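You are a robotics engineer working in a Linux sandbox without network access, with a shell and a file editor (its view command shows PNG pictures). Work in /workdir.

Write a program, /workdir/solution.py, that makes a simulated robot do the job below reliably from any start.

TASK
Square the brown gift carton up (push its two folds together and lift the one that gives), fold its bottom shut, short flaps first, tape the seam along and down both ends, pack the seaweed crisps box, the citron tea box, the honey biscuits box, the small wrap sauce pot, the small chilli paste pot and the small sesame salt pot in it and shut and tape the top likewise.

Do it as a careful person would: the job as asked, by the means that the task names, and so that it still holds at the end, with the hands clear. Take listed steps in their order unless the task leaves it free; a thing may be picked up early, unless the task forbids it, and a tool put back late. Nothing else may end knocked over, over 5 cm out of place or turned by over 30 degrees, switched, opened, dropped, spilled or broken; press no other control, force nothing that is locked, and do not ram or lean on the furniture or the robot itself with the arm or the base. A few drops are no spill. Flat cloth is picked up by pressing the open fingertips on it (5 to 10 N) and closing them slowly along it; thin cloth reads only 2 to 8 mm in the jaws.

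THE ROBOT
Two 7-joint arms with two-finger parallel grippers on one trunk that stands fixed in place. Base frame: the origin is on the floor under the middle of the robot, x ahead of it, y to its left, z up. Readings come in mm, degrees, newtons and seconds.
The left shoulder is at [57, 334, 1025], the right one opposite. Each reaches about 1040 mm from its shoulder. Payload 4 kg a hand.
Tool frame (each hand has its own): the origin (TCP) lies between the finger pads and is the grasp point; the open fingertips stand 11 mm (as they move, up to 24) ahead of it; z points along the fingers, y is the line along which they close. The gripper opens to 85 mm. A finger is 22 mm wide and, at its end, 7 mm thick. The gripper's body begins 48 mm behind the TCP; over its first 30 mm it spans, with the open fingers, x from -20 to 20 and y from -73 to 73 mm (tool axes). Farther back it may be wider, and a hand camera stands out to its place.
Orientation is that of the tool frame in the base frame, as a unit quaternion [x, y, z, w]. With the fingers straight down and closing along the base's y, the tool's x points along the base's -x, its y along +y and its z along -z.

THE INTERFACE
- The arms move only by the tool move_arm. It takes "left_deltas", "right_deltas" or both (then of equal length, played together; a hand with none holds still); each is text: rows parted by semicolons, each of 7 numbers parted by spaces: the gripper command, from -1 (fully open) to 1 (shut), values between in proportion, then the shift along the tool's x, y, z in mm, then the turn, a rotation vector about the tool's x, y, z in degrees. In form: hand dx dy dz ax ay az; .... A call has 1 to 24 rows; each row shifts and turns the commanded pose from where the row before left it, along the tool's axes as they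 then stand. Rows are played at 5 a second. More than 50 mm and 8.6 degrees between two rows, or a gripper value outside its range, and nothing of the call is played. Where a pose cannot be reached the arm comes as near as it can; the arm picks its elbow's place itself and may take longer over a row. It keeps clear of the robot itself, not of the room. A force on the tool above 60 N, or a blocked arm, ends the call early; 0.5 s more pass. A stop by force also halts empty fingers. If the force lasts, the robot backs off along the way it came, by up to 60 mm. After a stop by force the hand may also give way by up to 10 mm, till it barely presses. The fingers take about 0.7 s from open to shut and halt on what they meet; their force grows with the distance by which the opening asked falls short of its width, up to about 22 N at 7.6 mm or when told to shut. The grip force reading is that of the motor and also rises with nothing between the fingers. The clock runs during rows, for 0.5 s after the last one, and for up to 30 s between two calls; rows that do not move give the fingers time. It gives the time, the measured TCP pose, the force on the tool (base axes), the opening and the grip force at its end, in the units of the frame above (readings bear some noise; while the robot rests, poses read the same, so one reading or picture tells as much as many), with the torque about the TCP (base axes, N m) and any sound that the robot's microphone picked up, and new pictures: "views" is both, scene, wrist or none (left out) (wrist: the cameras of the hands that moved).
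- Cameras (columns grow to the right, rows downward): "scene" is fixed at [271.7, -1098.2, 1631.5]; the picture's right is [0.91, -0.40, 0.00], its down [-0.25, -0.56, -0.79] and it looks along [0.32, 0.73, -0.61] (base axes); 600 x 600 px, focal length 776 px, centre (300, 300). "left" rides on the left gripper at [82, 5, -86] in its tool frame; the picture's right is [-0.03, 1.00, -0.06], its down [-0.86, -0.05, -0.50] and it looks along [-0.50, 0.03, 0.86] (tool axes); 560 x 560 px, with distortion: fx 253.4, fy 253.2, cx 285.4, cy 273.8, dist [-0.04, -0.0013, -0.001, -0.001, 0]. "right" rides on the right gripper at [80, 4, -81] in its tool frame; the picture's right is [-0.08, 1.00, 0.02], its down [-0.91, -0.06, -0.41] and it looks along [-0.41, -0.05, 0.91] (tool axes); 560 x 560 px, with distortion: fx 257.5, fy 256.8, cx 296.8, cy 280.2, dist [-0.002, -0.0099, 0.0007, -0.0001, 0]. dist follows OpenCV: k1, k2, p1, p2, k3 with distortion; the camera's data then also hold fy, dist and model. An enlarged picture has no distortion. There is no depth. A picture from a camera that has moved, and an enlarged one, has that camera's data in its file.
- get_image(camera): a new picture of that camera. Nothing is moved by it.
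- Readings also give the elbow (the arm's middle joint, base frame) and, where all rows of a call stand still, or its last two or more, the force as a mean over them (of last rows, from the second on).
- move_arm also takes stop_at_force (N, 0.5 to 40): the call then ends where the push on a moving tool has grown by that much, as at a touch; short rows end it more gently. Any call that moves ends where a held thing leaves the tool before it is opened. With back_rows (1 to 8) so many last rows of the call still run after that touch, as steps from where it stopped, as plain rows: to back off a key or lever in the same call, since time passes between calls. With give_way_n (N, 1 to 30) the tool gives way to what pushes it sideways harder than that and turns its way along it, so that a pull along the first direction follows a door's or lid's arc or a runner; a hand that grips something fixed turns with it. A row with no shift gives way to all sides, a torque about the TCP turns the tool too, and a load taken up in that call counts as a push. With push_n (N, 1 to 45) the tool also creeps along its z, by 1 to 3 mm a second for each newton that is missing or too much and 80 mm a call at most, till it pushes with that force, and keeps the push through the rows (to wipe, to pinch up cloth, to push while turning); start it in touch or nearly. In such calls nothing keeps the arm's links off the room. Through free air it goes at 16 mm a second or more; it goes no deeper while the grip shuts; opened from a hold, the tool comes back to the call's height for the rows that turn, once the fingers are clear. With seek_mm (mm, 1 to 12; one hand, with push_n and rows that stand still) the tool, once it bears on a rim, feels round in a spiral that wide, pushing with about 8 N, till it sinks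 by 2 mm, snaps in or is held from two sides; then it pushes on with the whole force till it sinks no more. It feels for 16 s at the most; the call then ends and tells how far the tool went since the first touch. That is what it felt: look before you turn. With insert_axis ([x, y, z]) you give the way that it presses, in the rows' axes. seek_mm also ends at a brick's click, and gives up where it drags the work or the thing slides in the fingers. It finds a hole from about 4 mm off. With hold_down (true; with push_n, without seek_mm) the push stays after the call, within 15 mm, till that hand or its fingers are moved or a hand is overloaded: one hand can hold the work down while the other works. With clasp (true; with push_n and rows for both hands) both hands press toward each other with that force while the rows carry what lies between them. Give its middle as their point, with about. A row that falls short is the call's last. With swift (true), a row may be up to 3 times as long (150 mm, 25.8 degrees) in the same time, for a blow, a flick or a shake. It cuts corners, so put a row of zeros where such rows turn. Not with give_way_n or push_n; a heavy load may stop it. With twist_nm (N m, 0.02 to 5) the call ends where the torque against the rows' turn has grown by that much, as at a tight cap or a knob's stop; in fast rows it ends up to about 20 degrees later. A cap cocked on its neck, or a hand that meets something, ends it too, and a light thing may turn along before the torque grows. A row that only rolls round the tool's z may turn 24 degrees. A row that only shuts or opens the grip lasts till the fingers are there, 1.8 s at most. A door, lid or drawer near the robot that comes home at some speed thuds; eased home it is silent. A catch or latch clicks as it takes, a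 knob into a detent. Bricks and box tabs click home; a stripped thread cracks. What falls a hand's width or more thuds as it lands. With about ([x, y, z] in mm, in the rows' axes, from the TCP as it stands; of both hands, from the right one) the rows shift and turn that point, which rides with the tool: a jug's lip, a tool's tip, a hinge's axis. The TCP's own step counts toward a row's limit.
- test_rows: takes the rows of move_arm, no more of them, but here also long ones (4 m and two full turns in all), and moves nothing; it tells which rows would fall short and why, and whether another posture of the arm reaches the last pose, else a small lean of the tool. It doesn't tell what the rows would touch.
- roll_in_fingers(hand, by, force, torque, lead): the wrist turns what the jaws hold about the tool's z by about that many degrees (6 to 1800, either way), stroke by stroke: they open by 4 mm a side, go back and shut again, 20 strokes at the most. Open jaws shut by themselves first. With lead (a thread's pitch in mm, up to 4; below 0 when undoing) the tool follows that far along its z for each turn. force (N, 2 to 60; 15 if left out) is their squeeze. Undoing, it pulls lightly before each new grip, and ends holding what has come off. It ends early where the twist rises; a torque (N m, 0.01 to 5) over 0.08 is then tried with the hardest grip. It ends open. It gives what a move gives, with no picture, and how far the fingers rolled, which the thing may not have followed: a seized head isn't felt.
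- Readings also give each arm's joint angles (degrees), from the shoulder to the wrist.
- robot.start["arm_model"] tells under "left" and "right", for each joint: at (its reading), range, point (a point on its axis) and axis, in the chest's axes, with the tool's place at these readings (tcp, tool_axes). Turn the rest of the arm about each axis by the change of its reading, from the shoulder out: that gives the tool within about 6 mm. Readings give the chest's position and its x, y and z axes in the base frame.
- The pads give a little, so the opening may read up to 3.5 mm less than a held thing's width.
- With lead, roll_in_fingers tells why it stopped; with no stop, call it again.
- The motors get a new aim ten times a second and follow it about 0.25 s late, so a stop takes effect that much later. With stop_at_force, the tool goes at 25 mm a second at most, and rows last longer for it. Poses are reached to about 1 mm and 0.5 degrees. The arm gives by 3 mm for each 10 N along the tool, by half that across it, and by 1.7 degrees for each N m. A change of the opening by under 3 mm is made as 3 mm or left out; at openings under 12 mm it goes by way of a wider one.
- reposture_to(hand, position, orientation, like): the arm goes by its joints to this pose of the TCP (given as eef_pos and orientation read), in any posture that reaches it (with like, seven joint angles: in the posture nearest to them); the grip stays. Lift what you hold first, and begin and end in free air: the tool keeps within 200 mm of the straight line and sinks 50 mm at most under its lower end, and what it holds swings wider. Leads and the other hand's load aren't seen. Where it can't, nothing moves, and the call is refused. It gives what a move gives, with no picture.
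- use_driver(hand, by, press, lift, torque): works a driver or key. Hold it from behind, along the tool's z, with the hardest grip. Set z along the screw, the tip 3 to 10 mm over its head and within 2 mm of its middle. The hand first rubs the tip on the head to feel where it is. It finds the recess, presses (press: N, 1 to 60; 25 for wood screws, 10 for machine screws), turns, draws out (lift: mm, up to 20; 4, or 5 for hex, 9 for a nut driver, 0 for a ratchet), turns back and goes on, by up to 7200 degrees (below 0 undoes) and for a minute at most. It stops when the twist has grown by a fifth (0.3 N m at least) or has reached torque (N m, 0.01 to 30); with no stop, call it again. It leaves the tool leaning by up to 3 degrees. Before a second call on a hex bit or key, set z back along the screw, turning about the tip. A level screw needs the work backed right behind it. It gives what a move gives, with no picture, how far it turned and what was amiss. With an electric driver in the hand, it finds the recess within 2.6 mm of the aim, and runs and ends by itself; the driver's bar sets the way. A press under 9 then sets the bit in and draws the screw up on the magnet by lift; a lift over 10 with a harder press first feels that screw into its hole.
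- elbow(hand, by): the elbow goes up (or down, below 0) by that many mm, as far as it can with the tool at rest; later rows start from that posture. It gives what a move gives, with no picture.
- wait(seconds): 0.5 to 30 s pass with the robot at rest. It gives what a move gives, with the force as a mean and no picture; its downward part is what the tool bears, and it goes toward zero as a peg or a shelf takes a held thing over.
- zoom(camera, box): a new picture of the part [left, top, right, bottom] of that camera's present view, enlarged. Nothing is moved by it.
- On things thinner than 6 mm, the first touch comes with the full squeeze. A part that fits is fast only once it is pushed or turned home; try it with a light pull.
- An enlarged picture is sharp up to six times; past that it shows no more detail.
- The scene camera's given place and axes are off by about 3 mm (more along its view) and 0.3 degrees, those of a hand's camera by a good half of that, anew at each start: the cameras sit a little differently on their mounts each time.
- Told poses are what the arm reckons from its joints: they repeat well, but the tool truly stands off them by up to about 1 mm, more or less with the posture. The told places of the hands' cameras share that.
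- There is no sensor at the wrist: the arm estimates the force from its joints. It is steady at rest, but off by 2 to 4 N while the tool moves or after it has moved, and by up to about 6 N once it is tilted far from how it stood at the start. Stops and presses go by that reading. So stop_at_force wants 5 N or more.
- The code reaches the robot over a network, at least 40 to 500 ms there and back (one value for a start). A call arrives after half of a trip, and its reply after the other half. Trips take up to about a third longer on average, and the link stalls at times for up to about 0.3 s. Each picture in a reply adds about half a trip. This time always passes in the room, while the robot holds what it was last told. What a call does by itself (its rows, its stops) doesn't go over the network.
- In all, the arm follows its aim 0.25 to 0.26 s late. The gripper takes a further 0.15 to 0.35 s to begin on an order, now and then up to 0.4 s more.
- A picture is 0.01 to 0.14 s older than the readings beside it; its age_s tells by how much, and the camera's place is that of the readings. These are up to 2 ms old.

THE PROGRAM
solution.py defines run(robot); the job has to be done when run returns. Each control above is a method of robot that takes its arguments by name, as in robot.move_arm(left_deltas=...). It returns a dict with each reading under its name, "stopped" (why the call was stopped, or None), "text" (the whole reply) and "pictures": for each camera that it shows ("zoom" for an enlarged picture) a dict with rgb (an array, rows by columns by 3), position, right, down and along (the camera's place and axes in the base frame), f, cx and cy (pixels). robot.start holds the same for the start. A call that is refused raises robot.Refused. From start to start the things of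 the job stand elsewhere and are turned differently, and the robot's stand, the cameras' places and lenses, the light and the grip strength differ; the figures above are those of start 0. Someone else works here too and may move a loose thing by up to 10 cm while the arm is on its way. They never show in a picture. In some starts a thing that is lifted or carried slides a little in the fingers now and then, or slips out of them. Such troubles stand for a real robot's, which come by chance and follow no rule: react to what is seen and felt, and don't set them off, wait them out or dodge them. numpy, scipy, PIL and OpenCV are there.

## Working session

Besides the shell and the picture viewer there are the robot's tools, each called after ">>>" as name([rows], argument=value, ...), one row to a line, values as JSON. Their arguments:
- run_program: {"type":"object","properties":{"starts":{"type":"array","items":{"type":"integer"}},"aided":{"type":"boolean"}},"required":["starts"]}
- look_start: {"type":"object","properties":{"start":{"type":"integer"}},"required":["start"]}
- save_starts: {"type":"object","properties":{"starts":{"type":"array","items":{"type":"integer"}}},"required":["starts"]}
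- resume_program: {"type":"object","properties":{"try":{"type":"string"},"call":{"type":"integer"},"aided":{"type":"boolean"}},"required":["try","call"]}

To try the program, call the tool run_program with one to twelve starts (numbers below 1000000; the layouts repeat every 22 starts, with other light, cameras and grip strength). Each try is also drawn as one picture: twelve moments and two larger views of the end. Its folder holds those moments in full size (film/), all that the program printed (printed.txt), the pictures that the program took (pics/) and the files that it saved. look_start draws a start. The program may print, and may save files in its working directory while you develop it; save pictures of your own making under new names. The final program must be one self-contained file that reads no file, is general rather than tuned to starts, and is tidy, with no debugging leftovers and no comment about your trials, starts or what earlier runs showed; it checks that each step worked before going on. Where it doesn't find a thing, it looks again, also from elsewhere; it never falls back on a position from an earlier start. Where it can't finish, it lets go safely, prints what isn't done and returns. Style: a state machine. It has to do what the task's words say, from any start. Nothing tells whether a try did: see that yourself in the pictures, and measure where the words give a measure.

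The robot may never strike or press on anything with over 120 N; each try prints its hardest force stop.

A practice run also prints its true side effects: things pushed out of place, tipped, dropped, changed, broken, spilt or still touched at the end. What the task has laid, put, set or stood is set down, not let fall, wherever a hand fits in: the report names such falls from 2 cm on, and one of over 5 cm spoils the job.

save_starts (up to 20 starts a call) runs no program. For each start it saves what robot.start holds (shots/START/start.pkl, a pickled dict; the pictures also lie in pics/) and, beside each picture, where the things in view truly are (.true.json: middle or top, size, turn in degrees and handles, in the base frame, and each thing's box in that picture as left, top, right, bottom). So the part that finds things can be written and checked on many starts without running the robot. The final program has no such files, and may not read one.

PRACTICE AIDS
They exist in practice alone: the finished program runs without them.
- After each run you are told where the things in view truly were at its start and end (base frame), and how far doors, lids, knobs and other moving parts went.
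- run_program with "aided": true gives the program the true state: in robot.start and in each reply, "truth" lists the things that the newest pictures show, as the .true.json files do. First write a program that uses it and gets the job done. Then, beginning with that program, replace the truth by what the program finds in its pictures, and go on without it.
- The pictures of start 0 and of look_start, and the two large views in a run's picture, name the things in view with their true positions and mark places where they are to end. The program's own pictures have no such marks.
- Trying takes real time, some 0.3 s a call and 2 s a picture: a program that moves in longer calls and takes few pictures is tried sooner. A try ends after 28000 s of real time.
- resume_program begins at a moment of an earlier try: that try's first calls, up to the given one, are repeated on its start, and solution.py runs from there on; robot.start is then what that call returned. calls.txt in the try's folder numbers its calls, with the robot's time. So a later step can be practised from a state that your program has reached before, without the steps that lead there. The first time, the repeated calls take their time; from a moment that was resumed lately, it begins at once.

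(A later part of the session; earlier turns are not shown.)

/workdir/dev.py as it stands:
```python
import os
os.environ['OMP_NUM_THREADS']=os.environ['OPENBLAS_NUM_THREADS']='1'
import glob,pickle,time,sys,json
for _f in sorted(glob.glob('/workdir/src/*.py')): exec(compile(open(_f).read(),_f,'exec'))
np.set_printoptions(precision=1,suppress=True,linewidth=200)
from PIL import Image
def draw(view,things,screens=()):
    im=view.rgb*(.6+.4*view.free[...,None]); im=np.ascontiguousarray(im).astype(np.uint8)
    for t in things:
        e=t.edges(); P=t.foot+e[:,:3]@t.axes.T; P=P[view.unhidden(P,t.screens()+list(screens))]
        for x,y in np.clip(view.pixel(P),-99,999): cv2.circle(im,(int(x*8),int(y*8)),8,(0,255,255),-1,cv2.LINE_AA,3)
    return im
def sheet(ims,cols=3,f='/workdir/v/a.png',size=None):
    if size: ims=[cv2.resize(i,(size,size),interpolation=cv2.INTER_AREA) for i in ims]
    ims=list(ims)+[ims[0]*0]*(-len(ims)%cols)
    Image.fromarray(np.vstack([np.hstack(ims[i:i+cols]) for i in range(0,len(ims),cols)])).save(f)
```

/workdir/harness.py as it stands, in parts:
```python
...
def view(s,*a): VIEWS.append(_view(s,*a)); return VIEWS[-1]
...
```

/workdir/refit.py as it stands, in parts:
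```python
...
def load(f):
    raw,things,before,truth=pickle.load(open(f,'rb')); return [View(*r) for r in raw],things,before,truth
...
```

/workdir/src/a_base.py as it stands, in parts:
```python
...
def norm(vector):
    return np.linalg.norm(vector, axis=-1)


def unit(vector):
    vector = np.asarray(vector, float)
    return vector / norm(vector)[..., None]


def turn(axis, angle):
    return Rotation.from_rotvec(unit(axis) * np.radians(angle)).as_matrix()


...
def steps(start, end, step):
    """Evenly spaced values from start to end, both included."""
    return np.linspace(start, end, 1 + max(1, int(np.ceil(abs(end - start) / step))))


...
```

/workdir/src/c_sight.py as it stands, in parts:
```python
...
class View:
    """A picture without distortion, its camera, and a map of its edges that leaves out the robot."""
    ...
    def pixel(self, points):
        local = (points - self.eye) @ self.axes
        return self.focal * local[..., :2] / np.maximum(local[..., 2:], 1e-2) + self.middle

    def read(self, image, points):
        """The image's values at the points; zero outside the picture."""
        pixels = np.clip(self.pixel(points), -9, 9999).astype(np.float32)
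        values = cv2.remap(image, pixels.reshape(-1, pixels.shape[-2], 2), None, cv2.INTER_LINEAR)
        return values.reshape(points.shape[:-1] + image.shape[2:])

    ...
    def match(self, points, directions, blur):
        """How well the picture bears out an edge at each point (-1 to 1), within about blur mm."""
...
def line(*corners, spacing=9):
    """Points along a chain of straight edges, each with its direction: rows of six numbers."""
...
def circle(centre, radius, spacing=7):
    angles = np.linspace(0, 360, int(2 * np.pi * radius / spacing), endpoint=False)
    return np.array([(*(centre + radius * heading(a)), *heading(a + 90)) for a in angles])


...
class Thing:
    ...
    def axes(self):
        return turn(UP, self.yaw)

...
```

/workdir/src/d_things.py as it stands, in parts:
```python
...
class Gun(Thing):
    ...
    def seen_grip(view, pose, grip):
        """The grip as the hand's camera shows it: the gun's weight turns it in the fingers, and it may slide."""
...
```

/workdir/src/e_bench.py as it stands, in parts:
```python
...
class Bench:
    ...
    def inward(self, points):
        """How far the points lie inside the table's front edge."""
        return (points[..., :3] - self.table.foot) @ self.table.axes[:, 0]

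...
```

View /workdir/runs/046_start7/pan.jpg

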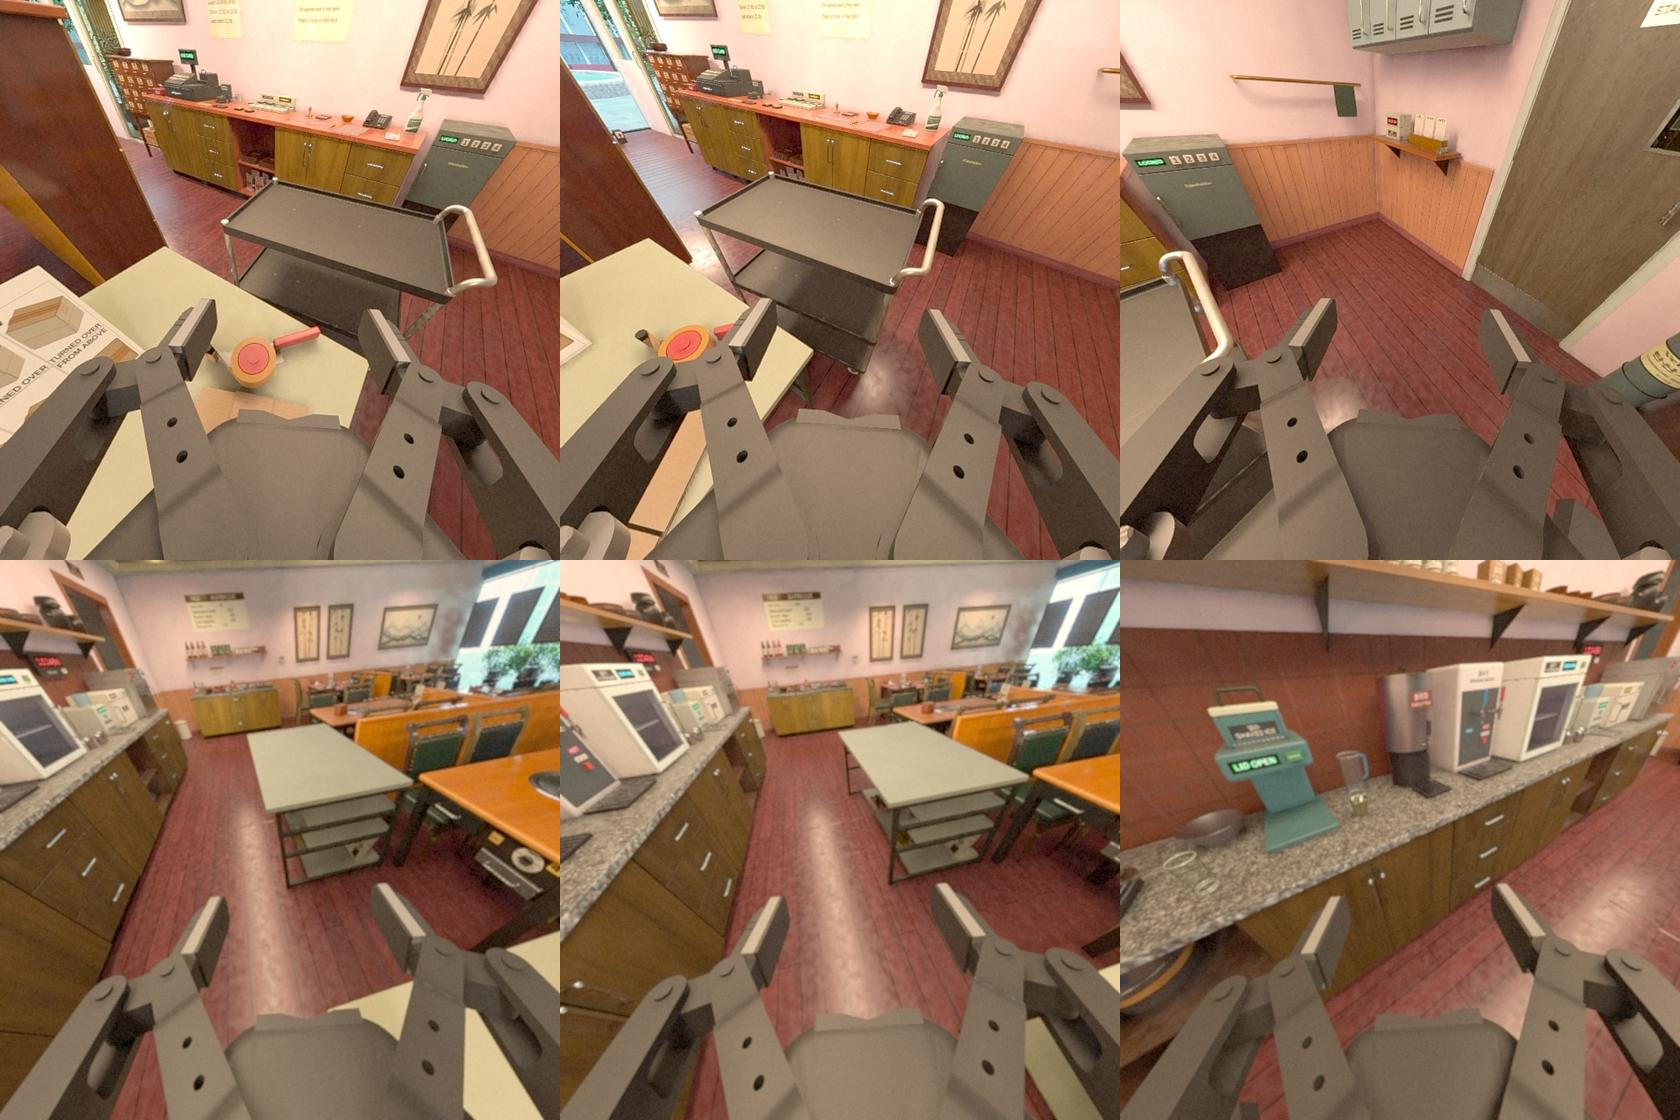

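```bash
cd /workdir; cat > t1.py <<'EOF'
from dev import *
V=[View(*r) for r in pickle.load(open('runs/046_start7/pan.pkl','rb'))]
def ray(i,p): v=V[i]; return v.eye,v.axes@unit([*((np.array(p)-v.middle)/v.focal),1])
def tri(i,p,j,q):
    (a,u),(b,w)=ray(i,p),ray(j,q); s,t=np.linalg.lstsq(np.c_[u,-w],b-a,rcond=None)[0]; return (a+s*u+b+t*w)/2
def onz(i,p,z): a,u=ray(i,p); return a+u*(z-a[2])/u[2]
print('cart',tri(0,(226,222),1,(138,213)),tri(0,(451,290),1,(333,277)),'handle',tri(0,(492,282),1,(367,270)),tri(0,(463,208),1,(378,202)))
print('table',onz(0,(164,247),741),onz(0,(368,363),741),onz(3,(328,444),741),onz(3,(540,378),741))
print('partition floor',onz(1,(132,262),0),onz(0,(163,245),0))
print('counter',onz(5,(0,400),900),onz(5,(280,245),900),'steel',onz(3,(265,252),850),'dining',onz(3,(420,215),741),onz(3,(560,300),741))
D=pickle.load(open('db.pkl','rb'))
for n in range(22): d=D[n]; T=d['table']; print(n,T.foot,'%.0f'%T.yaw,'sign',d['sign'].foot[:2],'%.0f'%d['sign'].yaw,'gun',d['gun'].foot[:2],'gun-sign',((d['gun'].foot-d['sign'].foot)@T.axes)[:2],'carton-sign',((d['carton'].foot-d['sign'].foot)@T.axes)[:2])
EOF
./py t1.py
```

```text
cart [ 1000.4 -1063.8   886.3] [  286.7 -1054.8   886.1] handle [  211.6 -1081.2   924.7] [  219.7 -1468.7   932.4]
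table [1267.5 -977.2  741. ] [ 432.9 -835.9  741. ] [650.9 510.5 741. ] [1190.2  413.3  741. ]
partition floor [ 1939.8 -1357.3     0. ] [ 2202.1 -1561.6     0. ]
counter [-393.1  375.3  900. ] [-449.1 1152.7  900. ] steel [ 708.5 1097.5  850. ] dining [1646.5 1173.   741. ] [1530.2  524.8  741. ]
0 [ 527.8 -300.2  737. ] -2 sign [ 933.3 -301.5] -91 gun [ 727.3 -578.6] gun-sign [-198.4 -282.6] carton-sign [-229.6  -14.8]
1 [ 433.7 -365.2  734. ] -10 sign [ 934.6 -327.8] -88 gun [ 607. -634.] gun-sign [-267.6 -359.8] carton-sign [-350.  -93.]
2 [ 520.8 -278.9  746. ] -1 sign [1006.7 -233.5] -89 gun [ 721.2 -572.7] gun-sign [-281.  -342.9] carton-sign [-339.8  -56. ]
3 [ 409.7 -440.8  733. ] -14 sign [ 866.4 -367.2] -121 gun [ 601.2 -722.7] gun-sign [-169.6 -409.8] carton-sign [-226.8 -135. ]
4 [ 524.7 -249.2  737. ] -8 sign [ 930.4 -270.1] -97 gun [ 710.4 -520.8] gun-sign [-183.  -278.9] carton-sign [-257.5  -15.4]
5 [ 532.  -104.4  731. ] 7 sign [988.9 -21.5] -83 gun [ 777.2 -406. ] gun-sign [-255.3 -357. ] carton-sign [-309.1  -48.9]
6 [ 446.8 -269.8  745. ] -12 sign [ 905.1 -368.6] -83 gun [ 589.5 -570.2] gun-sign [-264.8 -264.8] carton-sign [-297.4   24.1]
7 [ 486.2 -455.4  741. ] -9 sign [ 981.7 -412.9] -94 gun [ 682.7 -739.3] gun-sign [-243.7 -369.6] carton-sign [-340.9 -104.5]
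8 [ 529.6 -230.8  735. ] 5 sign [ 950.  -165.6] -92 gun [ 749.8 -500.6] gun-sign [-230.8 -314.6] carton-sign [-244.1  -50.7]
9 [ 520.2 -254.9  739. ] -7 sign [ 922.7 -278.5] -97 gun [ 691.1 -537.1] gun-sign [-196.3 -286.3] carton-sign [-258.7   -7.3]
10 [ 502.  -190.1  732. ] -9 sign [ 906.9 -246.4] -99 gun [ 661.1 -492.7] gun-sign [-203.6 -282.3] carton-sign [-268.8   21.7]
11 [ 523.4 -358.5  743. ] -7 sign [1014.2 -261.3] -112 gun [ 651.  -638.8] gun-sign [-317.6 -416.6] carton-sign [-345.8 -136.4]
12 [ 510.1 -250.1  737. ] 4 sign [ 924.6 -237.4] -86 gun [ 751.6 -535.3] gun-sign [-193.9 -284.8] carton-sign [-244.8    4.3]
13 [522.4 -90.  737. ] 7 sign [985.2 -52.4] -89 gun [ 717.4 -347.4] gun-sign [-301.4 -260.5] carton-sign [-326.6   -2.7]
14 [ 492.4 -246.3  731. ] -2 sign [ 915.7 -196.4] -80 gun [ 735.3 -527.6] gun-sign [-167.3 -338. ] carton-sign [-226.6  -67.4]
15 [ 509.  -124.1  735. ] -0 sign [ 922.8 -126.2] -90 gun [ 709.4 -400.5] gun-sign [-211.2 -276. ] carton-sign [-276.7  -10.6]
16 [ 488.8 -301.2  743. ] -9 sign [ 896.  -345.4] -99 gun [ 667.5 -582.3] gun-sign [-189.7 -268.9] carton-sign [-282.3  -10.4]
17 [ 485.1 -403.8  743. ] -11 sign [ 887.1 -454.2] -101 gun [ 631.1 -682.2] gun-sign [-206.4 -273.6] carton-sign [-247.7    3.6]
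18 [ 499.4 -123.4  737. ] -0 sign [921.1 -25.8] -81 gun [ 782.8 -423.4] gun-sign [-135.1 -398.7] carton-sign [-235.2 -113. ]
19 [ 499.9 -257.1  730. ] -2 sign [ 985.8 -141. ] -108 gun [ 744.6 -548.6] gun-sign [-229.6 -414.3] carton-sign [-340.4 -148.3]
20 [ 444.6 -381.   732. ] -8 sign [ 906.5 -271.3] -99 gun [ 661.7 -693.8] gun-sign [-181.6 -453.2] carton-sign [-260.4 -149.9]
21 [ 455.5 -346.5  749. ] -12 sign [ 972.9 -296.3] -113 gun [ 673.1 -656.4] gun-sign [-219.5 -414. ] carton-sign [-272.7 -115.3]
```

```bash
cd /workdir; ls; ls runs | tr '\n' ' '; grep -n "db.pkl" *.py | head
```

```text
__pycache__
db.pkl
db.py
dev.py
dry.py
e1.py
ed.py
fmap.py
gt.py
harness.py
last.sh
lg.sh
lib.py
mont.py
pics
plan.py
py
refit.py
runs
shots
solution.py
src
start0
t1.py
tab.py
top.py
tp.py
v
why.py
003_start12 004_start1 005_start5 006_start5 007_start5 008_start5 009_start5 010_start5 011_start5 012_start5 013_start1 014_start5 015_start5 016_start5 017_start5 018_start5 019_start5 020_start5 021_start5 022_start5 023_start5 024_start5 025_start5 026_start5 027_start13 027_start14 027_start19 027_start3 028_start11 028_start19 028_start5 028_start7 029_start19 030_start19 031_start19 032_start19 033_start19 034_start19 035_start19 036_start19 037_start19 038_start19 039_start19 040_start19 041_start19 042_start19 043_start23 043_start41 044_start41 045_start10 045_start13 045_start17 045_start2 045_start20 045_start7 046_start7 db.py:20:pickle.dump(D,open('db.pkl','wb')); sheet(ims,6,size=320)
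dry.py:4:D=pickle.load(open('db.pkl','rb'))
t1.py:11:D=pickle.load(open('db.pkl','rb'))
```

```bash
cd /workdir; cat > gt.py <<'EOF'
from dev import *
ims=[]; last=None
for f in sorted(sum([glob.glob(a) for a in sys.argv[1:]],[])):
    raw,pose,grip,c,h=pickle.load(open(f,'rb')); v=View(raw[0],NO_BALLS); t=time.time()
    try: g=Gun.seen_grip(v,pose,grip)
    except Trouble: g=grip
    slip,s,P=Gun.note
    conv=lambda p: grip[0]+grip[1]@g[1].T@(p-g[0])
    th=np.degrees(np.arctan2(h[2]-c[2],c[0]-h[0]))
    print(f[9:-4],'th %.1f/%.1f'%(slip[4],th),'s%.2f'%s,'dz err %.1f'%(conv(np.array([0,0,29.]))-c)[2],'yaw %.1f dy %.1f'%(slip[5],slip[1]))
    im=np.ascontiguousarray(v.rgb).astype(np.uint8)
    for x,y in v.pixel(P): cv2.circle(im,(int(x*8),int(y*8)),12,(0,255,255),-1,cv2.LINE_AA,3)
    ims.append(im[20:460,20:460])
sheet(ims,6,size=260)
EOF
./py gt.py 'runs/045*/g_*.pkl'; grep -h "grasp_gun.*w2[12]" runs/04[0-3]*/moves.txt | sed -E 's/.*(w[0-9.]+\/[0-9.]+).*/\1/' | tr '\n' ' '
```

```text
start10/g_007 th -1.8/-0.0 s0.63 dz err 5.2 yaw -0.1 dy 1.6
start10/g_009 th 1.3/1.0 s0.65 dz err 1.5 yaw -0.5 dy 1.8
start10/g_015 th 3.7/2.6 s0.51 dz err -1.3 yaw 0.0 dy 2.1
start10/g_017 th 2.5/2.8 s0.58 dz err 2.3 yaw 0.0 dy 1.9
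start10/g_019 th 3.2/3.0 s0.45 dz err 0.4 yaw -0.1 dy 1.7
start10/g_023 th 24.4/23.2 s0.12 dz err 19.0 yaw -0.6 dy -1.8
start13/g_007 th -1.1/-0.2 s0.57 dz err 4.7 yaw 0.8 dy -0.3
start13/g_009 th -1.3/-0.1 s0.60 dz err 5.5 yaw 0.5 dy -0.2
start13/g_013 th 0.5/0.3 s0.59 dz err 1.8 yaw 0.1 dy -1.2
start13/g_015 th -0.1/-0.9 s0.58 dz err 1.7 yaw 0.5 dy -0.3
start13/g_017 th -4.8/-0.3 s0.51 dz err 7.5 yaw 1.7 dy -0.8
start13/g_021 th -1.4/0.5 s0.59 dz err 6.7 yaw 0.3 dy -0.6
start17/g_008 th -1.0/0.1 s0.70 dz err 2.6 yaw -0.1 dy 1.0
start17/g_010 th -0.7/-0.2 s0.71 dz err 2.1 yaw -0.2 dy 1.0
start17/g_014 th 1.7/0.5 s0.57 dz err -2.0 yaw -0.2 dy 0.8
start17/g_016 th 1.5/0.1 s0.61 dz err -1.5 yaw -0.1 dy 1.3
start17/g_018 th 6.8/0.6 s0.54 dz err -12.8 yaw -1.3 dy -0.5
start17/g_022 th -0.2/0.4 s0.70 dz err 1.8 yaw 0.0 dy 1.1
start2/g_008 th -0.8/-0.0 s0.66 dz err 5.9 yaw 0.4 dy 1.1
start2/g_010 th -0.9/0.1 s0.68 dz err 5.8 yaw 0.1 dy 0.9
start2/g_014 th 0.9/-0.2 s0.58 dz err 1.4 yaw -0.2 dy 1.2
start2/g_016 th 0.4/-0.1 s0.63 dz err 3.4 yaw -0.1 dy 0.7
start2/g_018 th -0.9/0.1 s0.57 dz err 3.0 yaw 0.8 dy 1.2
start2/g_022 th -0.4/-0.4 s0.69 dz err 4.1 yaw 0.4 dy 1.4
start7/g_007 th -0.2/-0.6 s0.67 dz err 1.1 yaw 0.3 dy 1.0
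start7/g_009 th 0.2/-0.2 s0.73 dz err 1.3 yaw -0.0 dy 1.1
start7/g_013 th -14.1/-16.5 s0.62 dz err -5.8 yaw 0.2 dy 1.0
start7/g_015 th -13.5/-16.8 s0.58 dz err -6.7 yaw 0.4 dy 1.9
start7/g_017 th -10.6/-16.2 s0.58 dz err -14.1 yaw -0.6 dy 1.2
start7/g_024 th 24.7/15.3 s0.08 dz err 6.8 yaw 0.3 dy -0.9
w22.1/34.3 w22.1/34.9 w22.1/35.0 w22.1/35.0 w22.1/35.0 w22.1/21.2 
```

View /workdir/v/a.png

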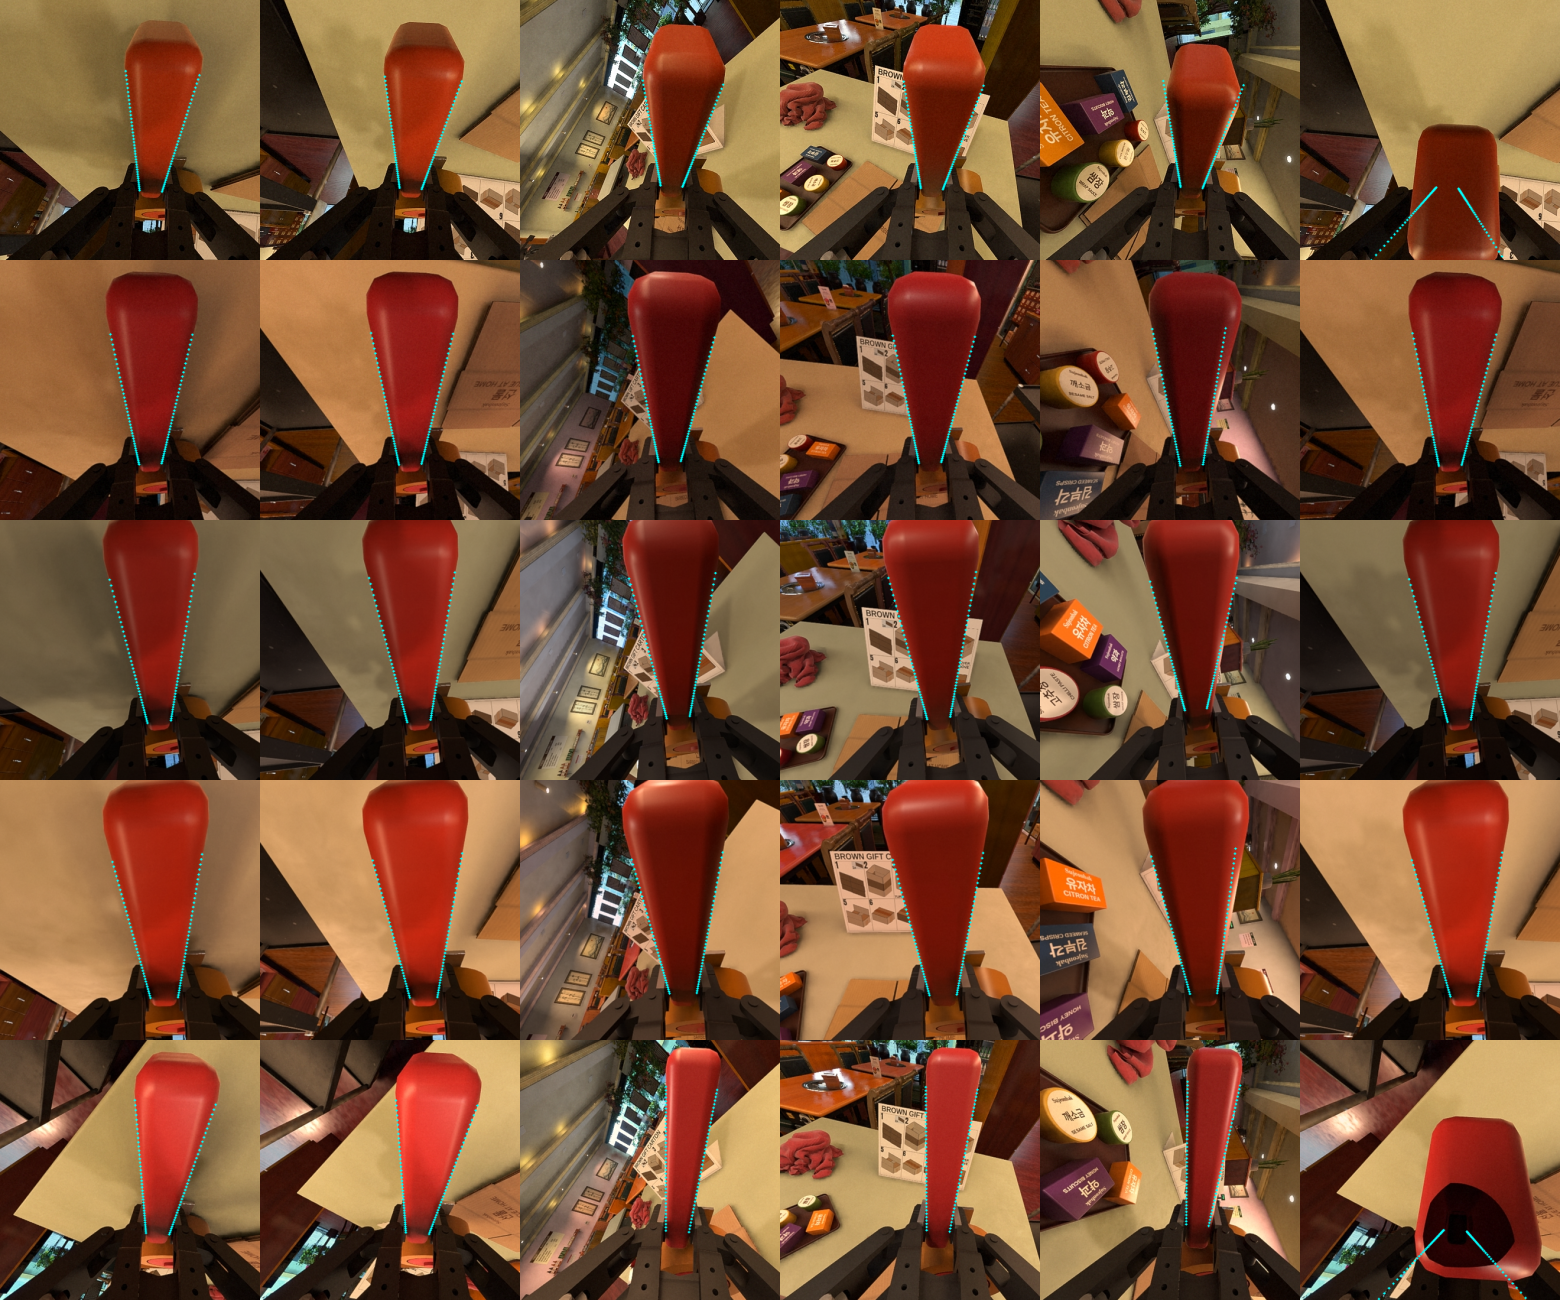

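```bash
cd /workdir; cat > t1.py <<'EOF'
from dev import *
ims=[]
E=np.vstack([circle((36,10,5),52.5,4),circle((36,10,55),52.5,4),line((-48,0,0),(-48,23,0),spacing=3),line((-23,-23,44),(-23,-10,44),spacing=3)])
E=E[E[:,0]<30]
for f in ['045_start10/g_009','045_start10/g_015','045_start13/g_013','045_start17/g_014','045_start2/g_016','045_start7/g_013']:
    raw,pose,grip,c,h=pickle.load(open('runs/%s.pkl'%f,'rb')); v=View(raw[0],NO_BALLS)
    th=np.degrees(np.arctan2(h[2]-c[2],c[0]-h[0])); R=pose[1]@grip[1].T
    P=pose[0]+((E[:,:3]-(0,0,29))@turn(Y,th).T+c-grip[0])@R.T
    x,y=v.pixel(pose[0]).astype(int); x-=60; y-=75
    im=cv2.resize(((v.rgb[y:y+170,x:x+170]/255)**.55*255).astype(np.uint8),None,fx=3,fy=3,interpolation=cv2.INTER_CUBIC)
    for a,b in (v.pixel(P)-(x,y)+.5)*3-.5: cv2.circle(im,(int(a*8),int(b*8)),10,(0,255,255),-1,cv2.LINE_AA,3)
    ims.append(im)
sheet(ims,3)
EOF
./py t1.py
```

```text
(no output)
```

View /workdir/v/a.png

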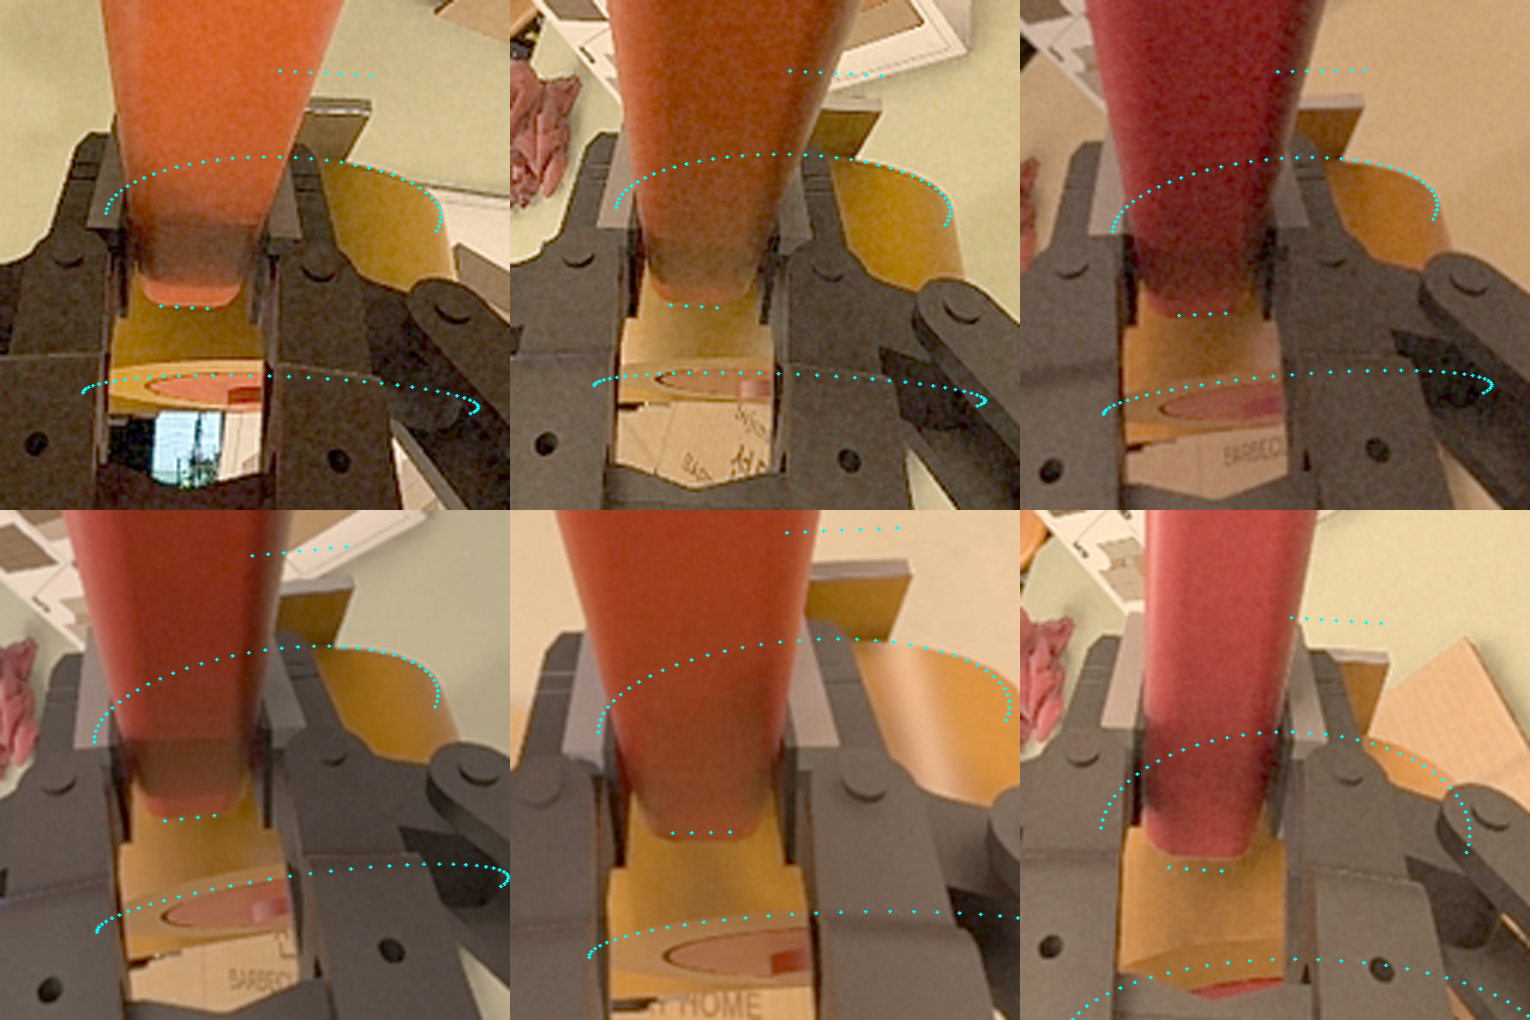

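```bash
cd /workdir; cat > t1.py <<'EOF'
from dev import *
DATA=[]
for f in sorted(glob.glob('runs/045*/g_*.pkl')):
    raw,pose,grip,c,h=pickle.load(open(f,'rb')); th=np.degrees(np.arctan2(h[2]-c[2],c[0]-h[0]))
    if th<14: DATA.append((f[9:-4],View(raw[0],NO_BALLS),pose,grip,c,th))
for f,c,th in(('127',(2.8,.1,27),2.5),('130',(2.5,1.1,23.4),7)):
    raw,pose,grip=pickle.load(open('runs/044_start41/g_%s.pkl'%f,'rb')); DATA.append((f,View(raw[0],NO_BALLS),pose,grip,np.array(c),th))
def fit(view,pose,grip,wred,ns,prior,rear):
    parts=[line(*[(x,y,37) for x in np.geomspace(30,135,ns)-170]) for y in (-27.5,-5.5)]
    n=2*len(parts[0])
    parts+=[circle((36,10,5),52.5,2)[50:75],line((-38,9,0),(-38,22,0),spacing=1),line((-23,-22,44),(-23,-11,44),spacing=1)]
    if rear: parts.append(line((-153,-21,21),(-153,-12,21),spacing=1))
    edges=np.vstack(parts); inward=np.sign(grip[0]-edges[:,:3])*Y; inward[n:]=0
    red=np.clip(np.log((view.rgb[...,0]+5)/(view.rgb[...,1]+5)),.3,.9)
    slips=np.array(list(product(steps(-4,14,2),(1,),steps(-6,3,1.5),(0,),steps(-18,14,1),steps(-1,1,1))))
    nudges=np.array(list(product(*[{0,-s,s} for s in (1,.7,1,0,.6,.4)]))); R=pose[1]@grip[1].T
    for blur in np.geomspace(1.2,.3,8):
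        spins=Rotation.from_rotvec(np.radians(slips[:,3:])).as_matrix().transpose(0,2,1)
        a,rim,b=(pose[0]+((edges[:,:3]+s*blur*inward-grip[0])@spins+slips[:,None,:3])@R.T for s in(1,0,-1))
        sc=(wred*(view.read(red,a)-view.read(red,b))+view.match(rim,edges[:,3:]@spins@R.T,blur)).mean(1)-prior*norm(slips-(2,1,0,0,0,0))
        slip,spin=slips[sc.argmax()],spins[sc.argmax()]; slips=slip+blur*nudges
    return slip,spin,sc.max()
for args in((0,21,0,0),(0,21,.005,0),(2,21,0,0),(2,21,.005,0),(0,21,.005,1),(2,21,.005,1)):
    E=[]
    for f,v,pose,grip,c,th in DATA:
        slip,spin,s=fit(v,pose,grip,*args)
        E.append([*((Gun.ROLLER-grip[0])@spin+slip[:3]+grip[0]-(c+turn(Y,th)@(Gun.ROLLER-(0,0,29)))),slip[4]-th,s*10])
    E=np.array(E); print(args,'mean',E.mean(0),'sd',E.std(0),'max',np.abs(E-E.mean(0)).max(0),E[:,4].min(),DATA[np.abs(E[:,2]).argmax()][0])
EOF
./py t1.py
```

```text
(0, 21, 0, 0) mean [ 0.4  0.7 -1.   0.2  6. ] sd [5.1 2.5 5.  1.5 0.8] max [13.3  6.8 14.8  4.6  1.7] 4.291449393106097 start13/g_007
(0, 21, 0.005, 0) mean [ 0.2  0.4 -1.5  0.4  5.8] sd [3.8 1.8 4.2 1.3 0.9] max [9.9 6.9 9.4 3.4 1.7] 4.018357774661771 start7/g_013
(2, 21, 0, 0) mean [ 0.1  0.3 -2.6  0.8  8.5] sd [4.6 1.7 3.1 0.9 1.4] max [12.1  4.2  7.8  3.   2.6] 5.843841205588191 start17/g_016
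(2, 21, 0.005, 0) mean [-0.4 -0.1 -2.4  0.8  8.3] sd [3.2 1.  2.9 0.9 1.4] max [ 8.5  3.1 10.6  4.   2.9] 5.43015141689445 start7/g_015
(0, 21, 0.005, 1) mean [-0.2  0.3 -0.5  0.   5.3] sd [1.8 1.2 5.1 1.7 0.8] max [ 5.   2.6 13.   4.2  1.5] 3.8547472440029407 start13/g_007
(2, 21, 0.005, 1) mean [-0.   0.1 -2.8  0.9  7.7] sd [2.5 1.1 2.9 1.  1.2] max [6.3 3.4 7.2 3.9 2.8] 4.9371686797849845 start13/g_015
```

```bash
cd /workdir; ./py - <<'EOF'
import re
s=open('t1.py').read()
s=s.replace("np.geomspace(1.2,.3,8)","np.geomspace(1.2,.25,20)")
s=s[:s.index('for args in')]+'''
for args in((2,21,.003,1),):
    for f,v,pose,grip,c,th in DATA:
        slip,spin,s=fit(v,pose,grip,*args); true=c+turn(Y,th)@(grip[0]-(0,0,29))-grip[0]
        print(f,((Gun.ROLLER-grip[0])@spin+slip[:3]+grip[0]-(c+turn(Y,th)@(Gun.ROLLER-(0,0,29))))[2].round(1),slip[[0,2,4]],true[[0,2]],round(th,1),'%.2f'%s)
'''
open('t2.py','w').write(s)
EOF
./py t2.py
```

```text
start10/g_007 -1.4 [1.4 0.4 0.5] [ 2.5 -0.1] -0.0 0.81
start10/g_009 -3.0 [2.3 0.3 2.1] [ 2.2 -0.1] 1.0 0.87
start10/g_015 4.5 [-1.9  2.7  1.9] [3.  0.4] 2.6 0.51
start10/g_017 -3.0 [ 4.5 -0.5  3.7] [ 3.6 -0.3] 2.8 0.78
start10/g_019 -2.5 [ 9.5 -0.6  3.4] [7.8 0.4] 3.0 0.59
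start13/g_007 -3.2 [3.1 2.4 1. ] [2.1 1.4] -0.2 0.70
start13/g_009 -1.9 [3.2 2.4 0.9] [2.8 1.2] -0.1 0.88
start13/g_013 -2.8 [4.  1.4 1.4] [2.5 0.6] 0.3 0.70
start13/g_015 -8.3 [5.4 1.7 1.7] [2.3 1.7] -0.9 0.66
start13/g_017 -2.2 [12.5 -5.3 -1.8] [2.1 1.7] -0.3 0.49
start13/g_021 -2.9 [3.7 1.2 1.6] [2.7 0.3] 0.5 0.84
start17/g_008 -5.5 [ 3.5 -1.4  1.3] [2.  0.1] 0.1 0.88
start17/g_010 -2.7 [ 0.8 -0.4  0.7] [ 2.  -0.4] -0.2 0.92
start17/g_014 -4.4 [ 3.8 -2.   1.6] [ 1.2 -1.2] 0.5 0.77
start17/g_016 -5.6 [ 4.  -1.5  1.6] [ 1.7 -1. ] 0.1 0.82
start17/g_018 -3.3 [ 3.7 -1.4  1.6] [ 2.6 -1.2] 0.6 0.69
start17/g_022 -5.9 [ 3.9 -1.3  1.8] [ 3.1 -0.1] 0.4 0.94
start2/g_008 -2.5 [1.4 1.  1.4] [ 1.9 -1.2] -0.0 0.83
start2/g_010 -1.5 [0.2 1.7 1.2] [ 2.  -0.5] 0.1 0.96
start2/g_014 -2.7 [0.8 1.6 1.2] [ 2.6 -0.3] -0.2 0.80
start2/g_016 -1.4 [-1.4  1.5  1.2] [ 2.3 -1.4] -0.1 0.82
start2/g_018 0.1 [1.2 0.6 0.5] [ 1.8 -0.8] 0.1 0.81
start2/g_022 -4.6 [1.5 0.7 1.5] [ 2.1 -0.9] -0.4 0.89
start7/g_007 -2.8 [-2.   2.4  0.4] [4.8 1.9] -0.6 0.77
start7/g_009 -5.5 [5.2 0.6 1.4] [4.9 0.9] -0.2 0.88
start7/g_013 -5.0 [  1.8   0.9 -15.6] [0.2 2.8] -16.5 0.73
start7/g_015 -8.5 [  2.7   0.1 -14.6] [0.3 1.9] -16.8 0.72
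start7/g_017 0.9 [ -2.6   1.8 -16.9] [0.7 2.9] -16.2 0.53
127 -4.6 [ 2.6 -0.2  3.8] [ 3.1 -0. ] 2.5 0.89
130 -2.6 [4.4 0.4 7.9] [ 3.7 -0. ] 7 0.54
```

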